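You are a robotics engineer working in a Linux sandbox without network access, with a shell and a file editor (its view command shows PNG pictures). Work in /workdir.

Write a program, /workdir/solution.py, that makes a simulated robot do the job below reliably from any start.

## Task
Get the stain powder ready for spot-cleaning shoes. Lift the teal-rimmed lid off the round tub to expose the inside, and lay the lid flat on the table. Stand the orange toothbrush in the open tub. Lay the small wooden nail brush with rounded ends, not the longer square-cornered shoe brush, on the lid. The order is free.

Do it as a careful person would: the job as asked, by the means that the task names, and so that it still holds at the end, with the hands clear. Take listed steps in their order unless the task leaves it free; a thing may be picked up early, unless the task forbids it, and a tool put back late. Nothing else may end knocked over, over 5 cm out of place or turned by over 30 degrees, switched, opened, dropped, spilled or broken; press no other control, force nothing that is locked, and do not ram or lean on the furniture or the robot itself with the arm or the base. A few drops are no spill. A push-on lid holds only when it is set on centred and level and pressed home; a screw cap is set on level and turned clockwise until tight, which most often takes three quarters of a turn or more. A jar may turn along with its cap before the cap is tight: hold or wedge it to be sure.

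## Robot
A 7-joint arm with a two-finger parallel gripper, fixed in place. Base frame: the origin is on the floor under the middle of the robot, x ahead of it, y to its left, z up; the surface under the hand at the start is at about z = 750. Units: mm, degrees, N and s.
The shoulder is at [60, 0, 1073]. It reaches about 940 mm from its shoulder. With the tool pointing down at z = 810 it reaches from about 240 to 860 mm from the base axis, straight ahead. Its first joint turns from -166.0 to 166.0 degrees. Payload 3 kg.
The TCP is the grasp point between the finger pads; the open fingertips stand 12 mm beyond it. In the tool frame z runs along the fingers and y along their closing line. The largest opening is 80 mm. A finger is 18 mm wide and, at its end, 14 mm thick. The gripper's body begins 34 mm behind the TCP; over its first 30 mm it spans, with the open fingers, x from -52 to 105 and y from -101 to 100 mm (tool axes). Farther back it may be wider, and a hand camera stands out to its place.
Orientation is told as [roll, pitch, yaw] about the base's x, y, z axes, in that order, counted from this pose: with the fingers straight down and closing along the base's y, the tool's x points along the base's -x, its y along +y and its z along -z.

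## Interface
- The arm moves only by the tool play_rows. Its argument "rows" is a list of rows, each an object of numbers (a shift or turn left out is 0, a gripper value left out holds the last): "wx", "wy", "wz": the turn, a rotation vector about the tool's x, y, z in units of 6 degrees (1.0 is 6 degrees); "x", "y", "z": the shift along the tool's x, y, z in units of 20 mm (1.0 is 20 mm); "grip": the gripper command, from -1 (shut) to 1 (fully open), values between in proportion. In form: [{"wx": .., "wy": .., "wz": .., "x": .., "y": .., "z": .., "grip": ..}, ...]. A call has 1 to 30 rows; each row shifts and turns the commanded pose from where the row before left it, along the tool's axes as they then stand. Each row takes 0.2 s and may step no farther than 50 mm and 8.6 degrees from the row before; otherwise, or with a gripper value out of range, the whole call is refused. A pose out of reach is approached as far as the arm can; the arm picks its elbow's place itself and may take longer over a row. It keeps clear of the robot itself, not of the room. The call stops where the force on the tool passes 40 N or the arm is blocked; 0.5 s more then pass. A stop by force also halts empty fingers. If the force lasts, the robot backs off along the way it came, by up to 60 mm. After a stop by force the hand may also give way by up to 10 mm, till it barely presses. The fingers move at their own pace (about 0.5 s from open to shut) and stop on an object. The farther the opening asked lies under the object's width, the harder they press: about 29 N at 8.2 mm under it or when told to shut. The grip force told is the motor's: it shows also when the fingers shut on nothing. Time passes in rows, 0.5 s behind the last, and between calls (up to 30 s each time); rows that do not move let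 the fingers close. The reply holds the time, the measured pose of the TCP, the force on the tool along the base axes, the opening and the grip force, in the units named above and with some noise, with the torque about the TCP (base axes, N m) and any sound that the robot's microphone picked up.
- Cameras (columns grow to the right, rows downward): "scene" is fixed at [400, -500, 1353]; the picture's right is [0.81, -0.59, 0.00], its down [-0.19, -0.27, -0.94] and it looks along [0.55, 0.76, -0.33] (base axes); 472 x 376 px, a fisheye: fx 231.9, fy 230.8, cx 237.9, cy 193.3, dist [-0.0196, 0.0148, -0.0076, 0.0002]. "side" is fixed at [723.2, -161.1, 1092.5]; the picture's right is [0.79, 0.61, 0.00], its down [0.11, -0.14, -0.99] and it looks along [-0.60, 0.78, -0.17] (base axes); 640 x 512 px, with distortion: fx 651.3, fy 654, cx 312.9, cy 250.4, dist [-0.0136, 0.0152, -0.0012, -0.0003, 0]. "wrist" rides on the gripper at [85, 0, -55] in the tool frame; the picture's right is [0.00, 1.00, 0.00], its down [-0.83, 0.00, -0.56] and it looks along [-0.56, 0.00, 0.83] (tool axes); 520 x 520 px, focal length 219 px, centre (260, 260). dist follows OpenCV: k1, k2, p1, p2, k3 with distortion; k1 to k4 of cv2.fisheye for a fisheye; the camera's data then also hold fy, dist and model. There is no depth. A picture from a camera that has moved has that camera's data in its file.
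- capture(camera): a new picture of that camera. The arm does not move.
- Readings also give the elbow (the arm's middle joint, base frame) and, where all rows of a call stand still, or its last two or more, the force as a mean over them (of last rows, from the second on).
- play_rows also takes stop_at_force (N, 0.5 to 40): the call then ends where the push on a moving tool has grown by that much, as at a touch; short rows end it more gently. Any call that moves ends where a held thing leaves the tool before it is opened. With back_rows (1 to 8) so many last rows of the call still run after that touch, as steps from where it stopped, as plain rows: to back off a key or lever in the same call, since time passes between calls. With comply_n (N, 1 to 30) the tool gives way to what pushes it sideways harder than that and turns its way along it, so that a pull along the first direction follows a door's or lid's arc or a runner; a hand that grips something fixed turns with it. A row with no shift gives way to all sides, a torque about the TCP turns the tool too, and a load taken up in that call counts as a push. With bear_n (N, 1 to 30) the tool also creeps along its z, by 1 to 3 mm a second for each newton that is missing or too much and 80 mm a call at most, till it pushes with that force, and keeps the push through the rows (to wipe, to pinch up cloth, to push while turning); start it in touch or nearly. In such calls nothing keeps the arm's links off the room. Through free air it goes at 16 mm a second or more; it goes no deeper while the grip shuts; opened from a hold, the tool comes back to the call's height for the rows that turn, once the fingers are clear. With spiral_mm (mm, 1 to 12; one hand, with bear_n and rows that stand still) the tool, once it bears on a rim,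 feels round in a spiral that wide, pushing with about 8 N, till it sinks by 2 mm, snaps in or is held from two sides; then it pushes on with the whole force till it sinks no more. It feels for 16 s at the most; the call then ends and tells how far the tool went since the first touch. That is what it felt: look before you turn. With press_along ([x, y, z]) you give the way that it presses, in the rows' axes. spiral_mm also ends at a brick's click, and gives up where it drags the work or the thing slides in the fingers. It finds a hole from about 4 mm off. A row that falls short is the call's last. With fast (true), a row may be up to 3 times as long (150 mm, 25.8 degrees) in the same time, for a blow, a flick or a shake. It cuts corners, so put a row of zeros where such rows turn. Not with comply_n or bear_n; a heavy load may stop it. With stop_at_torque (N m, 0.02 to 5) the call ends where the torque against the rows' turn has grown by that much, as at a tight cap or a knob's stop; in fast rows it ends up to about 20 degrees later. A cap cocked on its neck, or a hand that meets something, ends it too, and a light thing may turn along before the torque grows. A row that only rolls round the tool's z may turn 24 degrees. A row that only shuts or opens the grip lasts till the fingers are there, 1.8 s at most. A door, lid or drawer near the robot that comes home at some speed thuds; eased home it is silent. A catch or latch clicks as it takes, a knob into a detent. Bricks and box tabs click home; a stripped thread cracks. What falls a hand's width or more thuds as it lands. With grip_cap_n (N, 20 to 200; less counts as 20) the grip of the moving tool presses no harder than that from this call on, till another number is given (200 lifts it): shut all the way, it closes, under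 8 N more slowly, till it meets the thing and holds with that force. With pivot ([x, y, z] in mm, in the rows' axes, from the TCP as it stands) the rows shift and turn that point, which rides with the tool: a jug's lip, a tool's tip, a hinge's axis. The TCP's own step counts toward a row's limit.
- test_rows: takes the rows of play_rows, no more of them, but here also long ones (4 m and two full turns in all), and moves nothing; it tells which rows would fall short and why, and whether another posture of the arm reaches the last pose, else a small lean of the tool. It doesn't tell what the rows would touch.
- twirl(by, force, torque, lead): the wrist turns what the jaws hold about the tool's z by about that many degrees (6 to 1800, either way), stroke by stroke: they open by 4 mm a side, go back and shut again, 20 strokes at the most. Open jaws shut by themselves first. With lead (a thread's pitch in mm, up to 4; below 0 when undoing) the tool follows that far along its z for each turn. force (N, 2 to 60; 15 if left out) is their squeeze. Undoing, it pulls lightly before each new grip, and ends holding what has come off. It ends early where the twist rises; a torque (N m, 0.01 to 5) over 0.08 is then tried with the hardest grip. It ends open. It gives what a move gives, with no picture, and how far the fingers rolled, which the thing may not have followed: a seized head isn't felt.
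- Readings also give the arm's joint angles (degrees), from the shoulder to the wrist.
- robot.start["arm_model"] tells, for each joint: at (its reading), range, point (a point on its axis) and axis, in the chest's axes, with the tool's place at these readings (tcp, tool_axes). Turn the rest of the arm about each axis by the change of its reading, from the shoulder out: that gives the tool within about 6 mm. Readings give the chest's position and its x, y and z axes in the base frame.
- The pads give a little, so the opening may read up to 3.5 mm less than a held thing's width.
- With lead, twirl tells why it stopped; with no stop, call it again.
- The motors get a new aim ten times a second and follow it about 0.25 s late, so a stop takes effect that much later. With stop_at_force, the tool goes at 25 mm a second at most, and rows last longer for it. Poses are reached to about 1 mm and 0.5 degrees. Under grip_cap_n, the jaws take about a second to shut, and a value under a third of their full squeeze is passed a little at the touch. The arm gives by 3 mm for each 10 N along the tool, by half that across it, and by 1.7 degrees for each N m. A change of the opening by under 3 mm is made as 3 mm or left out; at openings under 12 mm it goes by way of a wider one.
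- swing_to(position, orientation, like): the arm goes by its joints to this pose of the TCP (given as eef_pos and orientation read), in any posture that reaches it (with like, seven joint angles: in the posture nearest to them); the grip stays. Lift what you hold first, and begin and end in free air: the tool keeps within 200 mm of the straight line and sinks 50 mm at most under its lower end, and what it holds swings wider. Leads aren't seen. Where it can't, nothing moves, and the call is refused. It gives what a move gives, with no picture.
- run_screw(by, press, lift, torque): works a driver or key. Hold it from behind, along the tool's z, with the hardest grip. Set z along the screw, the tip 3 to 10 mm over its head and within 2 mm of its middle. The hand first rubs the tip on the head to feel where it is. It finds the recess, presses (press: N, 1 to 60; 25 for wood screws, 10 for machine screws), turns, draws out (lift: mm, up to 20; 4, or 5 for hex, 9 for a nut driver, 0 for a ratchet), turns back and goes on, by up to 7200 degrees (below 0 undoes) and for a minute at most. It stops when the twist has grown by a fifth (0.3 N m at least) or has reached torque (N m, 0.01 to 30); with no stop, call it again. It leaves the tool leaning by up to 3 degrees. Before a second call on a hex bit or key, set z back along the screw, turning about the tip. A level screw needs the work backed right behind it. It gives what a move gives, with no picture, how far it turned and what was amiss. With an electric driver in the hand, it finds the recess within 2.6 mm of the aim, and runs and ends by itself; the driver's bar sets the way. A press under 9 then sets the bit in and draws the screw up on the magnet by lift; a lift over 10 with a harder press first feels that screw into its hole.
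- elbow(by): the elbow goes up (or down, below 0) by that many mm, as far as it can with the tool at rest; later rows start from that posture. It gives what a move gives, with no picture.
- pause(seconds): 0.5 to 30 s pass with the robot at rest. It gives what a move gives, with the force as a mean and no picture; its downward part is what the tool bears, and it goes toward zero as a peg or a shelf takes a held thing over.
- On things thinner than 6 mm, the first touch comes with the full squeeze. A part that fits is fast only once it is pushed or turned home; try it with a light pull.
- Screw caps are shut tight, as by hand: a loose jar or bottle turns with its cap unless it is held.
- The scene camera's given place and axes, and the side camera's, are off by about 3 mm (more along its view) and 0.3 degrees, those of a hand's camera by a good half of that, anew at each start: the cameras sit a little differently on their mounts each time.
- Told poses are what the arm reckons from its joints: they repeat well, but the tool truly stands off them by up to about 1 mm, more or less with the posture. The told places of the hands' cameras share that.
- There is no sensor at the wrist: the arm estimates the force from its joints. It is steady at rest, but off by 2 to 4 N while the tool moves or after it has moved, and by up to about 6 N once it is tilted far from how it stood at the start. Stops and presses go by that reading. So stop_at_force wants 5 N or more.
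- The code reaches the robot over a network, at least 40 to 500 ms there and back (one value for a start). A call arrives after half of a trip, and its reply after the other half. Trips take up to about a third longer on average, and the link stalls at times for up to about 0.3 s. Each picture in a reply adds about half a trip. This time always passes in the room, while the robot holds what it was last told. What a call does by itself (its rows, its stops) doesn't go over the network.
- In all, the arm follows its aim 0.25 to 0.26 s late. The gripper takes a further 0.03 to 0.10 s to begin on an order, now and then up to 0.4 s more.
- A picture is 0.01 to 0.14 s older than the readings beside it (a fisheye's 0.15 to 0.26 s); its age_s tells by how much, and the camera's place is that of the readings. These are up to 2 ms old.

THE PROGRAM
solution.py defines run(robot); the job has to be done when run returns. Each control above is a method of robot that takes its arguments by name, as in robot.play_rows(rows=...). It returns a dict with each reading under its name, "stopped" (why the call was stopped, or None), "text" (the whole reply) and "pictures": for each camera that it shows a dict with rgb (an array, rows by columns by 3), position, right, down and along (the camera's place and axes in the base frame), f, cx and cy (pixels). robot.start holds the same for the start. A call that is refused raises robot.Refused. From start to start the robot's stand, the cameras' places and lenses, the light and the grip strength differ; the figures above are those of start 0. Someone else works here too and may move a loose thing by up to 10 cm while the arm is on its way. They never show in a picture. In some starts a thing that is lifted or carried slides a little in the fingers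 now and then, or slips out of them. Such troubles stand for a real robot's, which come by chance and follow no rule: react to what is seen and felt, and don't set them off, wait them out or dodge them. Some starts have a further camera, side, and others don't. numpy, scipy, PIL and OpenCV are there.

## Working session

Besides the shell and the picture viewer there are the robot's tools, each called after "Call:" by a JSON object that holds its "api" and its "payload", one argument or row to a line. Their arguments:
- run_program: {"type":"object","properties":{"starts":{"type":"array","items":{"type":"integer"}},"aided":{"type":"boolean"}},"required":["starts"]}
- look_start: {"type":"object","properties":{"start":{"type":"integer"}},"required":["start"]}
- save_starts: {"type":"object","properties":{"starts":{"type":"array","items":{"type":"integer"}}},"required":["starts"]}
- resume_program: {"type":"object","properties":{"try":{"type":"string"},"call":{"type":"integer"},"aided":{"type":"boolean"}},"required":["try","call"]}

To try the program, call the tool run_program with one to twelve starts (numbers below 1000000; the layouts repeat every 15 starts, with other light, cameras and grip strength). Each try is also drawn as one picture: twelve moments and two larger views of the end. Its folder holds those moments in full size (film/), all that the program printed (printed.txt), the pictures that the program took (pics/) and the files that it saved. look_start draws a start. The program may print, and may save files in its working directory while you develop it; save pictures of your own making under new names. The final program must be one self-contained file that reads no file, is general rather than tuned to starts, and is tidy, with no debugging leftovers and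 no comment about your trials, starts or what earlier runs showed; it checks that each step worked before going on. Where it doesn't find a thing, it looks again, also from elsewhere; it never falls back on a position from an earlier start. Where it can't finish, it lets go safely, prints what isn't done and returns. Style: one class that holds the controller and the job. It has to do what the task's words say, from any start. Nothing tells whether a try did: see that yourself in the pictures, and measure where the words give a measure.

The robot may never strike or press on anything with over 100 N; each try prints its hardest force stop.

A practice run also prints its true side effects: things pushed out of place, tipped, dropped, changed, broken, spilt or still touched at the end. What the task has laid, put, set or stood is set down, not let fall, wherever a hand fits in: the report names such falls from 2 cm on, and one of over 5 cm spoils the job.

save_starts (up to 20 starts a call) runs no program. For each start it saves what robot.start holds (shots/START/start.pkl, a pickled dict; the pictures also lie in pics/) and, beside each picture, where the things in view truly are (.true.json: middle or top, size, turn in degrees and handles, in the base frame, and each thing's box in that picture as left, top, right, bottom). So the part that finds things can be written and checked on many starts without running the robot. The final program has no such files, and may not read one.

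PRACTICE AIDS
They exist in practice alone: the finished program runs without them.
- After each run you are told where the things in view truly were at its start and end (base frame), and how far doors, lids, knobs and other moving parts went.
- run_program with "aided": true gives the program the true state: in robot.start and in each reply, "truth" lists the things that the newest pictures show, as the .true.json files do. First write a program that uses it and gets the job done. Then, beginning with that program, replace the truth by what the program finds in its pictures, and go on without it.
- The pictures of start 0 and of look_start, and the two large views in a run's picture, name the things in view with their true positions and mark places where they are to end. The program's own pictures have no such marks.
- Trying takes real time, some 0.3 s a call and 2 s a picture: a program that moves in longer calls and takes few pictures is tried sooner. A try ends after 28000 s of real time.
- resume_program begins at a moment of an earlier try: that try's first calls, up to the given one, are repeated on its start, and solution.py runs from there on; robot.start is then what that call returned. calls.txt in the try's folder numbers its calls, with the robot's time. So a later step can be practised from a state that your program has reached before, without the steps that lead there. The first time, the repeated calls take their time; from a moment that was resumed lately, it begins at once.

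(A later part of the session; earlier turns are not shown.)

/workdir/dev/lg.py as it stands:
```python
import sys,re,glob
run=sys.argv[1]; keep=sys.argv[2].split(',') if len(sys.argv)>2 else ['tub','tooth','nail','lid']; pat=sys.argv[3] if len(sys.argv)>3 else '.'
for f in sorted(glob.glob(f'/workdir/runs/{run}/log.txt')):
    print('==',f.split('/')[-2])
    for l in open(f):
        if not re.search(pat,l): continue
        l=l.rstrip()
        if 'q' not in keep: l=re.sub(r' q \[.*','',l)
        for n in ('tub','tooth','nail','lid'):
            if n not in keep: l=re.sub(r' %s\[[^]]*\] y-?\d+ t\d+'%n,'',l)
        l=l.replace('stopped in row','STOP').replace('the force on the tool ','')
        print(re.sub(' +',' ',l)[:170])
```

Call:
{"api": "run_program", "payload": {
  "starts": [0,1,5,7],
  "aided": true
}}

```text
start 0: the program ran to its end; ended at 136 s after 89 calls; force stops 0; side effects: none; picture: runs/035_start0/film.png
truly, at the start (base frame, mm): stain powder tub middle [180.0, 570.0, 813.0], turned 0.0 degrees; toothbrush middle [380.0, 450.0, 758.0], turned 0.0 degrees; nail brush middle [360.0, 580.0, 767.0], turned 0.0 degrees; lid middle [180.0, 570.0, 874.0], turned 0.0 degrees
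truly, at the end (base frame, mm): stain powder tub middle [172.0, 578.0, 813.0], turned 2.0 degrees; toothbrush middle [380.0, 450.0, 758.0], turned 0.0 degrees; nail brush middle [360.0, 580.0, 767.0], turned 0.0 degrees; lid middle [86.0, 447.0, 755.0], turned 6.0 degrees
truly, parts that move: scrubber handle turns from 0 (shut) to 80 (open) degrees: 14.9 at the start, 14.9 to 14.9 on the way, 14.9 at the end; right box flap turns from -255 (shut) to 0 (open) degrees: 0.1 at the start, 0.1 to 0.1 on the way, 0.1 at the end; front box flap turns from -245 (shut) to 0 (open) degrees: 0.1 at the start, 0.1 to 0.1 on the way, 0.1 at the end
Trouble: the fingers missed the lid's edge

start 1: the program ran to its end; ended at 99 s after 60 calls; force stops 0; side effects: none; picture: runs/035_start1/film.png
truly, at the start (base frame, mm): stain powder tub middle [180.0, 520.0, 813.0], turned 0.0 degrees; toothbrush middle [380.0, 400.0, 758.0], turned 0.0 degrees; nail brush middle [360.0, 530.0, 767.0], turned 0.0 degrees; lid middle [180.0, 520.0, 874.0], turned 0.0 degrees; front box flap middle [-185.0, 580.0, 954.0], turned to 0.1 degrees (shut -245.0, open 0.0); tan sandal middle [-73.0, 759.0, 971.0], turned 71.0 degrees; right box flap middle [4.0, 794.0, 955.0], turned to 0.1 degrees (shut -255.0, open 0.0); navy deck shoe middle [-113.0, 730.0, 870.0], turned 87.0 degrees
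truly, at the end (base frame, mm): stain powder tub middle [174.0, 524.0, 813.0], turned 3.0 degrees; toothbrush middle [380.0, 400.0, 758.0], turned 0.0 degrees; nail brush middle [360.0, 530.0, 767.0], turned 0.0 degrees; lid middle [88.0, 389.0, 755.0], turned 5.0 degrees; right box flap middle [4.0, 794.0, 955.0], turned to 0.1 degrees (shut -255.0, open 0.0); shoe rack middle [381.0, 846.0, 1148.0], turned 0.0 degrees; black trainer middle [303.0, 874.0, 1282.0], turned 0.0 degrees; front box flap middle [-185.0, 580.0, 954.0], turned to 0.1 degrees (shut -245.0, open 0.0); scrubber handle middle [471.0, 611.0, 803.0], turned to 14.9 degrees (shut 0.0, open 80.0); tan sandal middle [-73.0, 759.0, 971.0], turned 71.0 degrees
truly, parts that move: front box flap turns from -245 (shut) to 0 (open) degrees: 0.1 at the start, 0.1 to 0.1 on the way, 0.1 at the end; right box flap turns from -255 (shut) to 0 (open) degrees: 0.1 at the start, 0.1 to 0.1 on the way, 0.1 at the end; scrubber handle turns from 0 (shut) to 80 (open) degrees: 14.9 at the start, 14.9 to 14.9 on the way, 14.9 at the end

start 5: the program ran to its end; ended at 155 s after 93 calls; force stops 0; side effects: none; picture: runs/035_start5/film.png
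truly, at the start (base frame, mm): stain powder tub middle [130.0, 570.0, 813.0], turned 0.0 degrees; toothbrush middle [330.0, 450.0, 758.0], turned 0.0 degrees; nail brush middle [310.0, 580.0, 767.0], turned 0.0 degrees; lid middle [130.0, 570.0, 874.0], turned 0.0 degrees; front box flap middle [-235.0, 630.0, 954.0], turned to 0.1 degrees (shut -245.0, open 0.0)
truly, at the end (base frame, mm): stain powder tub middle [125.0, 574.0, 813.0], turned 0.0 degrees; toothbrush middle [330.0, 450.0, 758.0], turned 0.0 degrees; nail brush middle [310.0, 580.0, 767.0], turned 0.0 degrees; lid middle [53.0, 431.0, 755.0], turned 2.0 degrees; scrubber handle middle [421.0, 661.0, 803.0], turned to 14.9 degrees (shut 0.0, open 80.0)
truly, parts that move: front box flap turns from -245 (shut) to 0 (open) degrees: 0.1 at the start, 0.1 to 0.1 on the way, 0.1 at the end; scrubber handle turns from 0 (shut) to 80 (open) degrees: 14.9 at the start, 14.9 to 14.9 on the way, 14.9 at the end; right box flap turns from -255 (shut) to 0 (open) degrees: 0.1 at the start, 0.1 to 0.1 on the way, 0.1 at the end
Trouble: the fingers missed the lid's edge

start 7: the program ran to its end; ended at 170 s after 89 calls; force stops 0; side effects: none; picture: runs/035_start7/film.png
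truly, at the start (base frame, mm): stain powder tub middle [180.0, 520.0, 813.0], turned 0.0 degrees; toothbrush middle [380.0, 400.0, 758.0], turned 0.0 degrees; nail brush middle [360.0, 530.0, 767.0], turned 0.0 degrees; lid middle [180.0, 520.0, 874.0], turned 0.0 degrees
truly, at the end (base frame, mm): stain powder tub middle [174.0, 524.0, 813.0], turned 3.0 degrees; toothbrush middle [380.0, 400.0, 758.0], turned 0.0 degrees; nail brush middle [360.0, 530.0, 767.0], turned 0.0 degrees; lid middle [87.0, 385.0, 755.0], turned 4.0 degrees; right box flap middle [4.0, 794.0, 955.0], turned to 0.1 degrees (shut -255.0, open 0.0); shoe rack middle [381.0, 846.0, 1148.0], turned 0.0 degrees; black trainer middle [303.0, 874.0, 1282.0], turned 0.0 degrees; scrubber handle middle [471.0, 611.0, 803.0], turned to 14.9 degrees (shut 0.0, open 80.0); front box flap middle [-185.0, 580.0, 954.0], turned to 0.1 degrees (shut -245.0, open 0.0); tan sandal middle [-73.0, 759.0, 971.0], turned 71.0 degrees
truly, parts that move: scrubber handle turns from 0 (shut) to 80 (open) degrees: 14.9 at the start, 14.9 to 14.9 on the way, 14.9 at the end; right box flap turns from -255 (shut) to 0 (open) degrees: 0.1 at the start, 0.1 to 0.1 on the way, 0.1 at the end; front box flap turns from -245 (shut) to 0 (open) degrees: 0.1 at the start, 0.1 to 0.1 on the way, 0.1 at the end
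Trouble: the fingers missed the lid's edge
```

```bash
cd /workdir; python dev/lg.py '035_start[057]' tub,lid 'push_lid|pinch|PRINT' | cut -c1-125 | awk 'NR%1==0' | grep -v HELD | head -70
```

```text
== 035_start0
24 pinch_lid:536 32.4 [261,538,880,90,0,67] w 35.9 tub[176,572,813] y1 t0 lid[176,572,875] y0 t0 
25 pinch_lid:537 35.0 [235,548,880,90,0,67] w 35.9 tub[175,572,813] y0 t0 lid[176,572,875] y0 t0 
26 pinch_lid:538 36.1 [235,548,880,90,0,67] w 8.5 tub[175,572,813] y1 t0 lid[175,573,877] y0 t3 
32 pinch_lid:536 43.2 [261,537,881,90,0,67] w 35.5 tub[183,573,813] y2 t0 lid[160,577,878] y0 t8 
33 pinch_lid:537 45.9 [235,548,881,90,0,67] w 35.5 tub[177,576,813] y2 t0 lid[155,579,878] y0 t8 
34 pinch_lid:538 46.9 [235,548,881,90,0,67] w 0.0 tub[177,576,813] y2 t0 lid[155,579,878] y0 t8 
35 pinch_lid:542 48.0 [235,548,881,90,0,67] w 35.9 tub[176,576,813] y2 t0 lid[154,579,878] y0 t8 
37 push_lid_b:550 50.5 [262,537,885,90,0,67] w 0.0 tub[176,576,813] y2 t0 lid[154,579,878] y0 t8 
38 push_lid_b:551 52.7 [261,537,1080,90,0,67] w 0.0 tub[176,576,813] y2 t0 lid[154,579,878] y0 t8 
39 push_lid_b:551 58.0 [94,607,1079,0,0,157] w 0.0 tub[176,576,813] y2 t0 lid[154,579,878] y0 t8 
40 push_lid_b:551 60.0 [95,605,914,0,0,158] w 0.0 tub[176,576,813] y2 t0 lid[154,579,878] y0 t8 
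41 push_lid_b:552 62.0 [95,606,884,0,0,158] w 0.0 tub[176,576,813] y2 t0 lid[155,579,878] y0 t8 
42 push_lid_b:553 65.5 [119,595,884,0,0,158] w 0.0 tub[180,575,813] y2 t0 lid[180,575,875] y6 t0 
43 push_lid_b:554 66.7 [95,605,884,0,0,158] w 0.0 tub[180,575,813] y2 t0 lid[180,575,875] y6 t0 
PRINT Trouble: the fingers missed the lid's edge
61 pinch_lid:536 95.0 [259,542,882,90,0,68] w 35.9 tub[180,575,813] y2 t0 lid[180,575,875] y6 t0 
62 pinch_lid:537 97.6 [233,553,882,90,0,68] w 35.9 tub[174,577,813] y2 t0 lid[174,577,875] y6 t0 
63 pinch_lid:538 98.7 [232,553,882,90,0,68] w 8.5 tub[172,578,813] y2 t0 lid[173,578,878] y6 t4 
== 035_start5
28 pinch_lid:536 45.7 [212,536,881,90,0,67] w 36.1 tub[127,572,813] y0 t0 lid[127,571,875] y0 t0 
29 pinch_lid:537 48.4 [185,548,882,90,0,67] w 36.1 tub[126,572,813] y1 t0 lid[127,572,875] y0 t0 
30 pinch_lid:538 49.6 [185,548,881,90,0,67] w 8.7 tub[126,572,813] y1 t0 lid[126,572,878] y0 t3 
36 pinch_lid:536 57.0 [212,536,881,90,0,67] w 35.7 tub[126,573,813] y0 t0 lid[122,573,878] y-1 t5 
37 pinch_lid:537 59.8 [185,547,881,90,0,67] w 35.7 tub[126,573,813] y0 t0 lid[121,573,878] y-1 t5 
38 pinch_lid:538 60.9 [185,547,881,90,0,67] w 0.0 tub[126,573,813] y0 t0 lid[121,573,878] y-1 t5 
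39 pinch_lid:542 62.1 [185,547,881,90,0,67] w 36.1 tub[126,573,813] y0 t0 lid[121,573,878] y-1 t5 
41 push_lid_b:550 64.9 [212,536,886,90,0,67] w 0.0 tub[126,573,813] y0 t0 lid[121,573,878] y-1 t5 
42 push_lid_b:551 67.2 [212,535,1079,90,0,67] w 0.0 tub[126,573,813] y0 t0 lid[121,573,878] y-1 t5 
43 push_lid_b:551 72.6 [46,606,1080,0,0,157] w 0.0 tub[126,573,813] y0 t0 lid[121,573,878] y-1 t5 
44 push_lid_b:551 74.9 [45,606,914,0,0,157] w 0.0 tub[126,573,813] y0 t0 lid[121,573,878] y-1 t5 
45 push_lid_b:552 76.8 [46,606,883,0,0,157] w 0.0 tub[126,573,813] y0 t0 lid[121,573,878] y-1 t5 
46 push_lid_b:553 80.2 [70,596,884,0,0,157] w 0.0 tub[129,572,813] y0 t0 lid[130,572,876] y1 t0 
47 push_lid_b:554 81.6 [46,606,883,0,0,157] w 0.0 tub[129,572,813] y0 t0 lid[130,572,875] y1 t0 
PRINT Trouble: the fingers missed the lid's edge
65 pinch_lid:536 111.4 [211,538,881,90,0,67] w 36.1 tub[129,572,813] y0 t0 lid[130,572,875] y1 t0 
66 pinch_lid:537 114.2 [185,550,881,90,0,67] w 35.7 tub[126,574,813] y0 t0 lid[126,574,875] y2 t0 
67 pinch_lid:538 115.3 [185,550,881,90,0,67] w 8.7 tub[125,574,813] y0 t0 lid[125,574,878] y2 t3 
== 035_start7
24 pinch_lid:536 42.4 [262,490,880,90,0,71] w 36.0 tub[176,521,813] y-1 t0 lid[176,521,875] y-1 t0 
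25 pinch_lid:537 45.4 [235,500,880,90,0,71] w 36.0 tub[176,521,813] y-1 t0 lid[176,521,875] y-1 t0 
26 pinch_lid:538 46.8 [235,500,880,90,0,71] w 8.5 tub[175,521,813] y-1 t0 lid[175,521,877] y-1 t3 
32 pinch_lid:536 55.8 [262,490,880,90,0,71] w 36.4 tub[172,524,813] y3 t0 lid[172,524,875] y3 t0 
33 pinch_lid:537 58.8 [235,500,880,90,0,71] w 36.4 tub[172,524,813] y3 t0 lid[172,524,875] y3 t0 
34 pinch_lid:538 60.1 [235,499,880,90,0,71] w 0.0 tub[172,524,813] y3 t0 lid[172,525,877] y3 t3 
35 pinch_lid:542 61.5 [235,499,880,90,0,71] w 36.0 tub[172,524,813] y3 t0 lid[172,524,875] y3 t0 
37 push_lid_b:550 64.6 [263,490,885,90,0,71] w 0.0 tub[172,524,813] y3 t0 lid[172,524,875] y3 t0 
38 push_lid_b:551 67.3 [263,490,1079,90,0,71] w 0.0 tub[172,524,813] y3 t0 lid[172,524,875] y3 t0 
39 push_lid_b:551 73.0 [92,549,1080,0,0,161] w 0.0 tub[172,524,813] y3 t0 lid[172,524,875] y3 t0 
40 push_lid_b:551 75.4 [92,549,913,0,0,161] w 0.0 tub[172,524,813] y3 t0 lid[172,524,875] y3 t0 
41 push_lid_b:552 77.6 [92,549,883,0,0,161] w 0.0 tub[172,524,813] y3 t0 lid[172,524,875] y3 t0 
42 push_lid_b:553 81.4 [116,540,884,0,0,161] w 0.0 tub[178,522,813] y3 t0 lid[179,522,876] y3 t0 
43 push_lid_b:554 83.0 [93,548,883,0,0,161] w 0.0 tub[178,522,813] y3 t0 lid[179,522,875] y3 t0 
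PRINT Trouble: the fingers missed the lid's edge
61 pinch_lid:536 119.3 [258,486,881,90,0,66] w 36.0 tub[178,522,813] y3 t0 lid[179,522,875] y3 t0 
62 pinch_lid:537 122.3 [232,498,880,90,0,66] w 36.0 tub[174,524,813] y3 t0 lid[175,524,875] y3 t0 
63 pinch_lid:538 123.7 [232,497,880,90,0,66] w 8.4 tub[174,524,813] y3 t0 lid[174,524,878] y3 t3 
```

```bash
cd /workdir && wc -l dev/sol.py dev/harness.py && sed -n 1,400p dev/sol.py
```

```text
  759 dev/sol.py
   45 dev/harness.py
  804 total
"""Opens the stain powder tub, lays the nail brush on the lid and stands the toothbrush in the tub.

Lengths are in mm and angles in degrees. A pose is [x, y, z, roll, pitch, yaw] of the TCP, and a
heading is a level direction, counted from the base's x. All seeing is done by the wrist camera.
"""
from itertools import product
from types import SimpleNamespace

import cv2
import numpy as np
from scipy import ndimage
from scipy.spatial.transform import Rotation

TABLE = 750.0
RIM = TABLE + 125
TUB_RADIUS, LID_RADIUS, LID_HEIGHT = 52.0, 56.0, 9.0
LID_ON_TUB, LID_ON_TABLE = RIM + 4, TABLE + LID_HEIGHT
TRAVEL_HEIGHT = TABLE + 330
MAP_CELL = 5.0
TRIES = 10

# Camera places from which the table is searched, and the arm's posture for working over it.
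LOOKOUTS = [(160, 470), (230, 530), (140, 380), (300, 440), (30, 450), (420, 470)]
READY_POSE, READY_JOINTS = [330, 450, 1110, 0, 34, 0], [55, 0, 5, 105, 30, 90, 55]
AROUND_MAST = [[-350, 330, 1200, 0, 0, 20], [-340, 20, 1200, 0, 0, 45], [-50, 10, 1200, 0, 0, 45]]

# Points and boxes in the tool frame.
CAMERA = (85, 0, -55)
FINGERTIP = (0, 0, 12)
UPPER_FINGER_EDGE = (0, 14, 12)
LOWER_OPEN_FINGERTIP = (0, -54, 12)
HELD_LID_FAR_EDGE = (0, -5, 107)
HAND_BOXES = [((-27, -102, -105), (27, 102, -35)), ((-52, -17, -90), (106, 17, -35)),
              ((-45, -45, -260), (45, 45, -105))]


# Geometry

def axes(angles):
    """The tool's axes, as columns, at this roll, pitch and yaw."""
    return Rotation.from_euler('xyz', angles, degrees=True).as_matrix() @ np.diag([-1.0, 1.0, -1.0])


def pose(point, angles, tool_point=(0, 0, 0)):
    """The pose that brings a point of the tool frame to a point of the room."""
    return np.r_[point - axes(angles) @ tool_point, angles]


def shifted(place, xy=(0, 0), z=0):
    return place + np.r_[xy, z, 0, 0, 0]


def sideways(heading, dip):
    """Angles with the fingers one above the other, pointing along the heading and dipping."""
    return [90 - dip, 0, heading - 90]


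def unit(heading):
    return np.stack([np.cos(np.radians(heading)), np.sin(np.radians(heading))], -1)


def bearing(xy):
    return float(np.degrees(np.arctan2(xy[1], xy[0])))


def wrist_yaw(yaw, xy):
    """The same yaw, counted around the middle of the wrist's range over that spot."""
    middle = bearing(xy) + 45
    return (yaw - middle + 180) % 360 - 180 + middle


def distance(a, b):
    return np.linalg.norm(np.subtract(a, b), axis=-1)


def grid(centre, half, cell):
    steps = np.arange(-half, half + cell / 2, cell)
    return np.stack(np.meshgrid(steps, steps, indexing='ij'), -1) + centre


def at_height(xy, z):
    return np.concatenate([xy, np.full(np.shape(xy)[:-1] + (1,), z)], -1)


def clearance(points, place, opening, load=()):
    """How far the hand and the boxes of its load stay from the points; below zero where they meet one."""
    local = (points[distance(points, place[:3]) < 300] - place[:3]) @ axes(place[3:])
    fingers = ((-9, -opening / 2 - 16, -35), (9, opening / 2 + 16, 12))
    return min(np.maximum(low - local, local - high).max(1).min(initial=100)
               for low, high in (*HAND_BOXES, fingers, *load))


# Pictures

def project(view, points):
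    local = (points - view.position) @ view.axes.T
    return local[..., :2] / np.maximum(local[..., 2:], 1.0) * view.f + view.centre


def rays(view, pixels):
    return at_height((pixels - view.centre) / view.f, 1.0) @ view.axes


def onto_plane(view, pixels, z):
    ray = rays(view, pixels)
    return view.position[:2] + ray[..., :2] * (z - view.position[2]) / np.minimum(ray[..., 2:], -0.05)


def sample(view, layer, xy, z):
    """What a layer of the picture shows at these spots of the level z."""
    pixels = project(view, at_height(xy, z))
    return ndimage.map_coordinates(layer.astype(np.float32), [pixels[..., 1], pixels[..., 0]], order=1)


def read_picture(picture, gain, place, opening):
    """Sorts a wrist picture into colours; `seen` is the part that the hand doesn't hide."""
    view = SimpleNamespace(position=np.array(picture['position']), f=picture['f'], rgb=picture['rgb'],
                           axes=np.array([picture['right'], picture['down'], picture['along']]),
                           centre=np.array([picture['cx'], picture['cy']]))
    rgb = cv2.GaussianBlur((picture['rgb'] * gain / 255).astype(np.float32), (0, 0), 0.7)
    hue, saturation, view.value = cv2.split(cv2.cvtColor(rgb, cv2.COLOR_RGB2HSV))
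    hand = np.zeros(hue.shape, np.uint8)
    hand[420:] = 1
    sections = ((12, 9, 0, 13), (-10, 9, 0, 14), (-38, 16, -4, 38))
    for side in (-1, 1):
        finger = [(x, side * (opening / 2 + y), z) for z, half, *ys in sections for x in (-half, half) for y in ys]
        outline = project(view, place[:3] + finger @ axes(place[3:]).T)
        cv2.fillConvexPoly(hand, cv2.convexHull(outline.astype(np.int32)), 1)
    view.seen = cv2.dilate(hand, np.ones((17, 17), np.uint8)) == 0
    view.tealness = (rgb[..., 1] + rgb[..., 2]) / 2 - rgb[..., 0]
    view.teal = (hue > 155) & (hue < 210) & (saturation > 0.25) & (view.value > 0.1) & view.seen
    view.orange = (hue > 8) & (hue < 28) & (saturation > 0.5) & (view.value > 0.2)
    view.wood = (hue > 27) & (hue < 60) & (saturation > 0.31) & (view.value > 0.15)
    view.pale = (saturation < 0.2) & (view.value > 1.3 * np.median(view.value[view.seen]))
    view.grey = (saturation < 0.2) & view.seen
    return view


def patches(view, mask, z):
    """The patches of a mask that are wholly in view, as rectangles on the level z."""
    mask = cv2.morphologyEx(mask.astype(np.uint8), cv2.MORPH_OPEN, np.ones((3, 3), np.uint8))
    inner = ndimage.binary_erosion(view.seen)
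    for contour in cv2.findContours(mask, cv2.RETR_EXTERNAL, cv2.CHAIN_APPROX_NONE)[0]:
        pixels = contour[:, 0]
        outline = onto_plane(view, pixels, z).astype(np.float32)
        moments = cv2.moments(outline)
        if moments['m00'] < 100 or not inner[pixels[:, 1], pixels[:, 0]].all():
            continue
        heading = np.degrees(np.arctan2(2 * moments['mu11'], moments['mu20'] - moments['mu02'])) / 2
        frame = unit([heading, heading + 90])
        low, high = (outline @ frame.T).min(0), (outline @ frame.T).max(0)
        yield SimpleNamespace(at=(low + high) / 2 @ frame, heading=heading, length=high[0] - low[0],
                              width=high[1] - low[1], fill=moments['m00'] / np.prod(high - low))


def find_nail_brush(view):
    """The wooden back that is about 95 by 36 mm; the shoe brush is far longer."""
    fitting = [back for back in patches(view, view.wood, TABLE + 28)
               if 80 < back.length < 118 and 14 < back.width < 54 and back.fill > 0.7]
    return min(fitting, key=lambda back: abs(back.length - 95) + abs(back.width - 36), default=None)


def find_toothbrush(view):
    """A lying orange grip between a white butt and a long white neck; it heads to the bristles."""
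    def white_share(grip, start, end):
        line = grip.at + np.linspace(start, end, 20)[:, None] * unit(grip.heading)
        across = unit(grip.heading + 90)
        middle = sample(view, view.value * view.grey, line[:, None] + np.arange(-5, 6)[:, None] * across, z)
        beside = np.minimum(*(sample(view, view.value, line + side * across, z) for side in (-16, 16)))
        return np.mean(middle.max(1) > 1.4 * beside + 0.02)

    z = TABLE + 6
    for grip in patches(view, view.orange, z):
        if not (50 < grip.length < 95 and 5 < grip.width < 26):
            continue
        ahead, behind = white_share(grip, 70, 115), white_share(grip, -70, -115)
        if min(white_share(grip, 42, 54), white_share(grip, -42, -54)) > 0.4 and abs(ahead - behind) > 0.3:
            heading = grip.heading + (0 if ahead > behind else 180)
            return SimpleNamespace(at=grip.at + 34 * unit(heading), heading=heading)
    return None


def fit_circle(view, layer, centre, radius, z):
    """The centre of the circle, near the given one, at which the layer falls off outward."""
    spokes = unit(np.arange(0, 360, 4.0))
    for reach in (8, 5):
        radii = np.arange(radius - reach, radius + reach, 0.25)
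        xy = centre + radii[:, None] * spokes[:, None]
        slope = ndimage.gaussian_filter1d(sample(view, layer, xy, z), 3, order=1, axis=1, mode='nearest')
        unhidden = sample(view, view.seen & ~view.wood & ~view.orange, xy, z).min(1) > 0.99
        points = (centre + radii[slope.argmin(1), None] * spokes)[unhidden]
        keep = np.ones(len(points), bool)
        for limit in (5, 3, 2, 2):
            if keep.sum() < 48:
                return None
            fit = np.linalg.lstsq(at_height(2 * points[keep], 1.0), (points[keep] ** 2).sum(1), rcond=None)[0]
            centre, size = fit[:2], np.sqrt(fit[2] + fit[:2] @ fit[:2])
            keep = abs(distance(points, centre) - size) < limit
    return centre if abs(size - radius) < 4 else None


def find_disc(view, layer, colour, radius, z):
    """A round thing on the level z that has this colour just inside its edge."""
    def swept(values, kernel):
        return cv2.filter2D(values, -1, kernel.astype(np.float32), borderType=cv2.BORDER_CONSTANT)

    xy, offsets = grid(view.position[:2], 400, 2), grid([0, 0], radius + 4, 2)
    slope = np.stack(np.gradient(sample(view, layer, xy, z)), -1)
    slope *= (sample(view, view.seen, xy, z) / (distance(slope, 0) + 0.01))[..., None]
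    edge, band = abs(distance(offsets, 0) - radius) < 2, abs(distance(offsets, 0) - radius + 7.5) < 4.5
    roundness = -sum(swept(slope[..., i], edge * offsets[..., i]) for i in (0, 1)) / edge.sum() / radius
    roundness *= swept(sample(view, colour, xy, z), band) / band.sum() > 0.55
    best = np.unravel_index(roundness.argmax(), roundness.shape)
    centre = fit_circle(view, layer, xy[best], radius, z) if roundness[best] > 0.38 else None
    return None if centre is None else SimpleNamespace(at=centre)


def find_lid(view, z):
    return find_disc(view, view.tealness, view.teal, LID_RADIUS - 1, z)


def lid_lies_at(view, at):
    """Whether the part of the lid's edge that a held brush leaves in sight is at this spot."""
    inner, outer = (at + (LID_RADIUS + out) * unit(np.arange(0, 360, 4.0)) for out in (-9, 9))
    free = view.seen & ~ndimage.binary_dilation(view.wood, iterations=4)
    shown = sample(view, free, inner, LID_ON_TABLE) > 0.99
    edge = sample(view, view.teal, inner, LID_ON_TABLE) > sample(view, view.teal, outer, LID_ON_TABLE)
    return shown.sum() >= 10 and edge[shown].mean() > 0.5


def find_open_tub(view):
    return find_disc(view, view.value, view.pale & view.seen, TUB_RADIUS, RIM)


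def toothbrush_stands(views, tub):
    """Whether the orange grip, as two views place it, is above the tub's bottom and within its rim."""
    across, sums = np.zeros((3, 3)), np.zeros(3)
    for view in views:
        pixels = np.argwhere(view.orange & view.seen)[:, ::-1]
        pixels = pixels[distance(onto_plane(view, pixels, RIM), tub.at) < TUB_RADIUS + 30]
        if len(pixels) < 25:
            return False
        ray = rays(view, np.median(pixels, 0))
        normal = np.eye(3) - np.outer(ray, ray) / (ray @ ray)
        across, sums = across + normal, sums + normal @ view.position
    grip = np.linalg.solve(across, sums)
    return distance(grip[:2], tub.at) < TUB_RADIUS and TABLE + 70 < grip[2] < RIM + 60


def stereo_points(left, right):
    """Points of the room, from two views taken side by side."""
    base = right.position - left.position
    across = base / np.linalg.norm(base)
    down = np.cross(left.axes[2], across)
    down /= np.linalg.norm(down)
    common = SimpleNamespace(axes=np.array([across, down, np.cross(across, down)]), f=left.f, centre=left.centre)
    sight = rays(common, np.stack(np.indices(left.seen.shape)[::-1], -1))
    maps = [project(view, view.position + 100 * sight).astype(np.float32) for view in (left, right)]
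    pair = [cv2.remap(view.rgb, pixels, None, cv2.INTER_CUBIC) for view, pixels in zip((left, right), maps)]
    matcher = cv2.StereoSGBM_create(8, 80, 5, P1=600, P2=2400, disp12MaxDiff=1, uniquenessRatio=10,
                                    speckleWindowSize=100, speckleRange=1, mode=cv2.STEREO_SGBM_MODE_HH)
    disparity = matcher.compute(*pair) / 16
    rows, columns = np.nonzero((disparity >= 8) & left.seen)
    disparity = disparity[rows, columns]
    points = left.position + sight[rows, columns] * (left.f * np.linalg.norm(base) / disparity)[:, None]
    points = points[right.seen[rows, np.maximum(columns - disparity, 0).astype(int)]]
    level = points[abs(points[:, 2] - TABLE) < 25, 2]
    return points + [0, 0, TABLE - np.median(level) if len(level) else 0]


def map_heights(points, spots):
    """The highest point over each spot of a grid, without lone specks; zero where nothing was seen."""
    cells = np.round((points[:, :2] - spots[0, 0]) / MAP_CELL).astype(int)
    inside = ((cells >= 0) & (cells < len(spots))).all(1)
    heights = np.zeros(spots.shape[:2])
    np.maximum.at(heights, tuple(cells[inside].T), points[inside, 2])
    return ndimage.median_filter(ndimage.grey_closing(heights, 2), 3)


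def outside(thing, spots, length, width):
    """How far the spots lie outside a thing's outline, taken as a bar with round ends."""
    along = unit(getattr(thing, 'heading', 0))
    reach = (length - width) / 2
    nearest = np.clip((spots - thing.at) @ along, -reach, reach)[..., None] * along
    return distance(spots - thing.at, nearest) - width / 2


def near_end(view, mask, thing, z):
    """How far a coloured part reaches from the thing's supposed middle toward the camera, or None."""
    toward = unit(thing.heading) * np.sign((view.position[:2] - thing.at) @ unit(thing.heading))
    reaches = np.arange(-20.0, 110.0)
    strip = thing.at + reaches[:, None, None] * toward + np.arange(-4, 5)[:, None] * unit(thing.heading + 90)
    coloured = reaches[sample(view, mask, strip, z).mean(1) > 0.5]
    return coloured[-1] if len(coloured) > 8 else None


# What is known of the things: length, width and height as they lie, and how the brushes are held.
SIZES = {'tub': (112, 112, 130), 'lid': (112, 112, 10), 'nail brush': (95, 36, 34), 'toothbrush': (190, 15, 17)}
GRIPS = {'nail brush': SimpleNamespace(find=find_nail_brush, z=TABLE + 25, opening=60, widths=(28, 42)),
         'toothbrush': SimpleNamespace(find=find_toothbrush, z=TABLE + 14, opening=40, widths=(3, 20))}


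class Job:
    """The controller and the three steps. A step that goes wrong raises RuntimeError and is begun anew."""

    def __init__(self, robot):
        self.robot = robot
        white = np.median(robot.start['pictures']['wrist']['rgb'][470:515, 120:400], (0, 1))
        self.gain = white.mean() / white
        self.lid_is_loose = False
        self.held = None
        self.lookout = 0
        self.things, self.done = {}, set()
        self.spots = self.heights = None
        self.note(robot.start)
        self.aim = self.place

    # The arm

    def note(self, reply):
        roll, pitch, yaw = reply['orientation']
        self.place = np.r_[reply['eef_pos'], roll, pitch, wrist_yaw(yaw, reply['eef_pos'])]
        self.opening = reply['gripper_width']
        if any('heard' in line and 'pop' in line for line in reply['text'].splitlines()):
            self.lid_is_loose = True
        return reply['stopped']

    def move(self, goal, step=40, touch=None, loaded=False):
        """Goes straight to a pose, and tells whether a push of `touch` newtons ended the way.

        A loaded tool stands off its aim, so there the readings don't correct it.
        """
        way = goal - self.aim
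        count = int(max(1, np.ceil(np.linalg.norm(way[:3]) / step), np.ceil(abs(way[3:]).sum() / 8)))
        path, rows = np.linspace(self.aim, goal, count + 1), []
        for before, after in zip(path, path[1:]):
            into_tool = axes(before[3:]).T
            turn = Rotation.from_matrix(into_tool @ axes(after[3:])).as_rotvec(degrees=True)
            values = np.r_[into_tool @ (after - before)[:3] / 20, turn / 6]
            rows.append(dict(zip(('x', 'y', 'z', 'wx', 'wy', 'wz'), values.tolist())))
        guard = {'stop_at_force': touch} if touch else {}
        for first in range(0, count, 30):
            stopped = self.note(self.robot.play_rows(rows=rows[first:first + 30], **guard))
            aim = path[min(first + 30, count)]
            off = distance(aim[:3], self.place[:3])
            askew = np.degrees(Rotation.from_matrix(axes(aim[3:]).T @ axes(self.place[3:])).magnitude())
            self.aim = self.place if stopped or (not loaded and (off > 2 or askew > 1)) else aim
            if stopped and touch and 'force' in stopped:
                return True
            if stopped or off > 10 or askew > 5:
                self.aim = self.place
                raise RuntimeError(stopped or 'the arm fell short of its aim')
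        return False

    def feel_way(self, goal, step=5):
        """Moves slowly where nothing ought to be met."""
        if self.move(goal, step, touch=8):
            raise RuntimeError('something is in the way')

    def travel(self, goal, height=TRAVEL_HEIGHT):
        """Goes up, over and down to a pose in free air."""
        if self.aim[2] < height - 5:
            self.move(shifted(self.aim, z=height - self.aim[2]), 25)
        if goal[2] < height - 5:
            self.move(shifted(goal, z=height - goal[2]), 30)
        self.move(goal, 25)

    def carry(self, goal, shift):
        """Takes a brush as low as it can go, and round the near side of the tub rather than over it."""
        path, tub = [self.aim, goal], self.things['tub'].at
        start, way = self.aim[:2], (goal - self.aim)[:2]
        share = (tub - start) @ way / max(way @ way, 1)
        near_side = unit(bearing(way) + 90) * -np.sign(unit(bearing(way) + 90) @ tub)
        if 0 < share < 1 and abs((start - tub) @ near_side) < 130:
            path.insert(1, np.r_[tub + 145 * near_side, (self.aim + share * (goal - self.aim))[2:]])
        points, half = self.obstacles(self.held.name), SIZES[self.held.name][0] / 2
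        load = [((-shift - half, -20, -10), (-shift + half, 20, 45))]
        places = np.concatenate([np.linspace(a, b, 10) for a, b in zip(path, path[1:])])
        height = next((z for z in (TABLE + 115, RIM + 70) if all(
            clearance(points, shifted(place, z=z - place[2]), 40, load) > 15 for place in places)), TRAVEL_HEIGHT)
        for place in path[1:-1]:
            self.travel(shifted(place, z=height - place[2]), height)
        self.travel(goal, height)

    def grip(self, opening):
        self.note(self.robot.play_rows(rows=[{'grip': opening / 40 - 1}]))

    def check_hold(self):
        if abs(self.opening - self.held.width) > 4:
            raise RuntimeError(f'the {self.held.name} has slipped')

    def release(self, opening):
        self.grip(opening)
        self.held = None

    def swing_to_work(self):
        """Takes the working posture; if the robot's own mast bars the swing, goes round that first."""
        for detour in ([], AROUND_MAST):
            try:
                for waypoint in detour:
```

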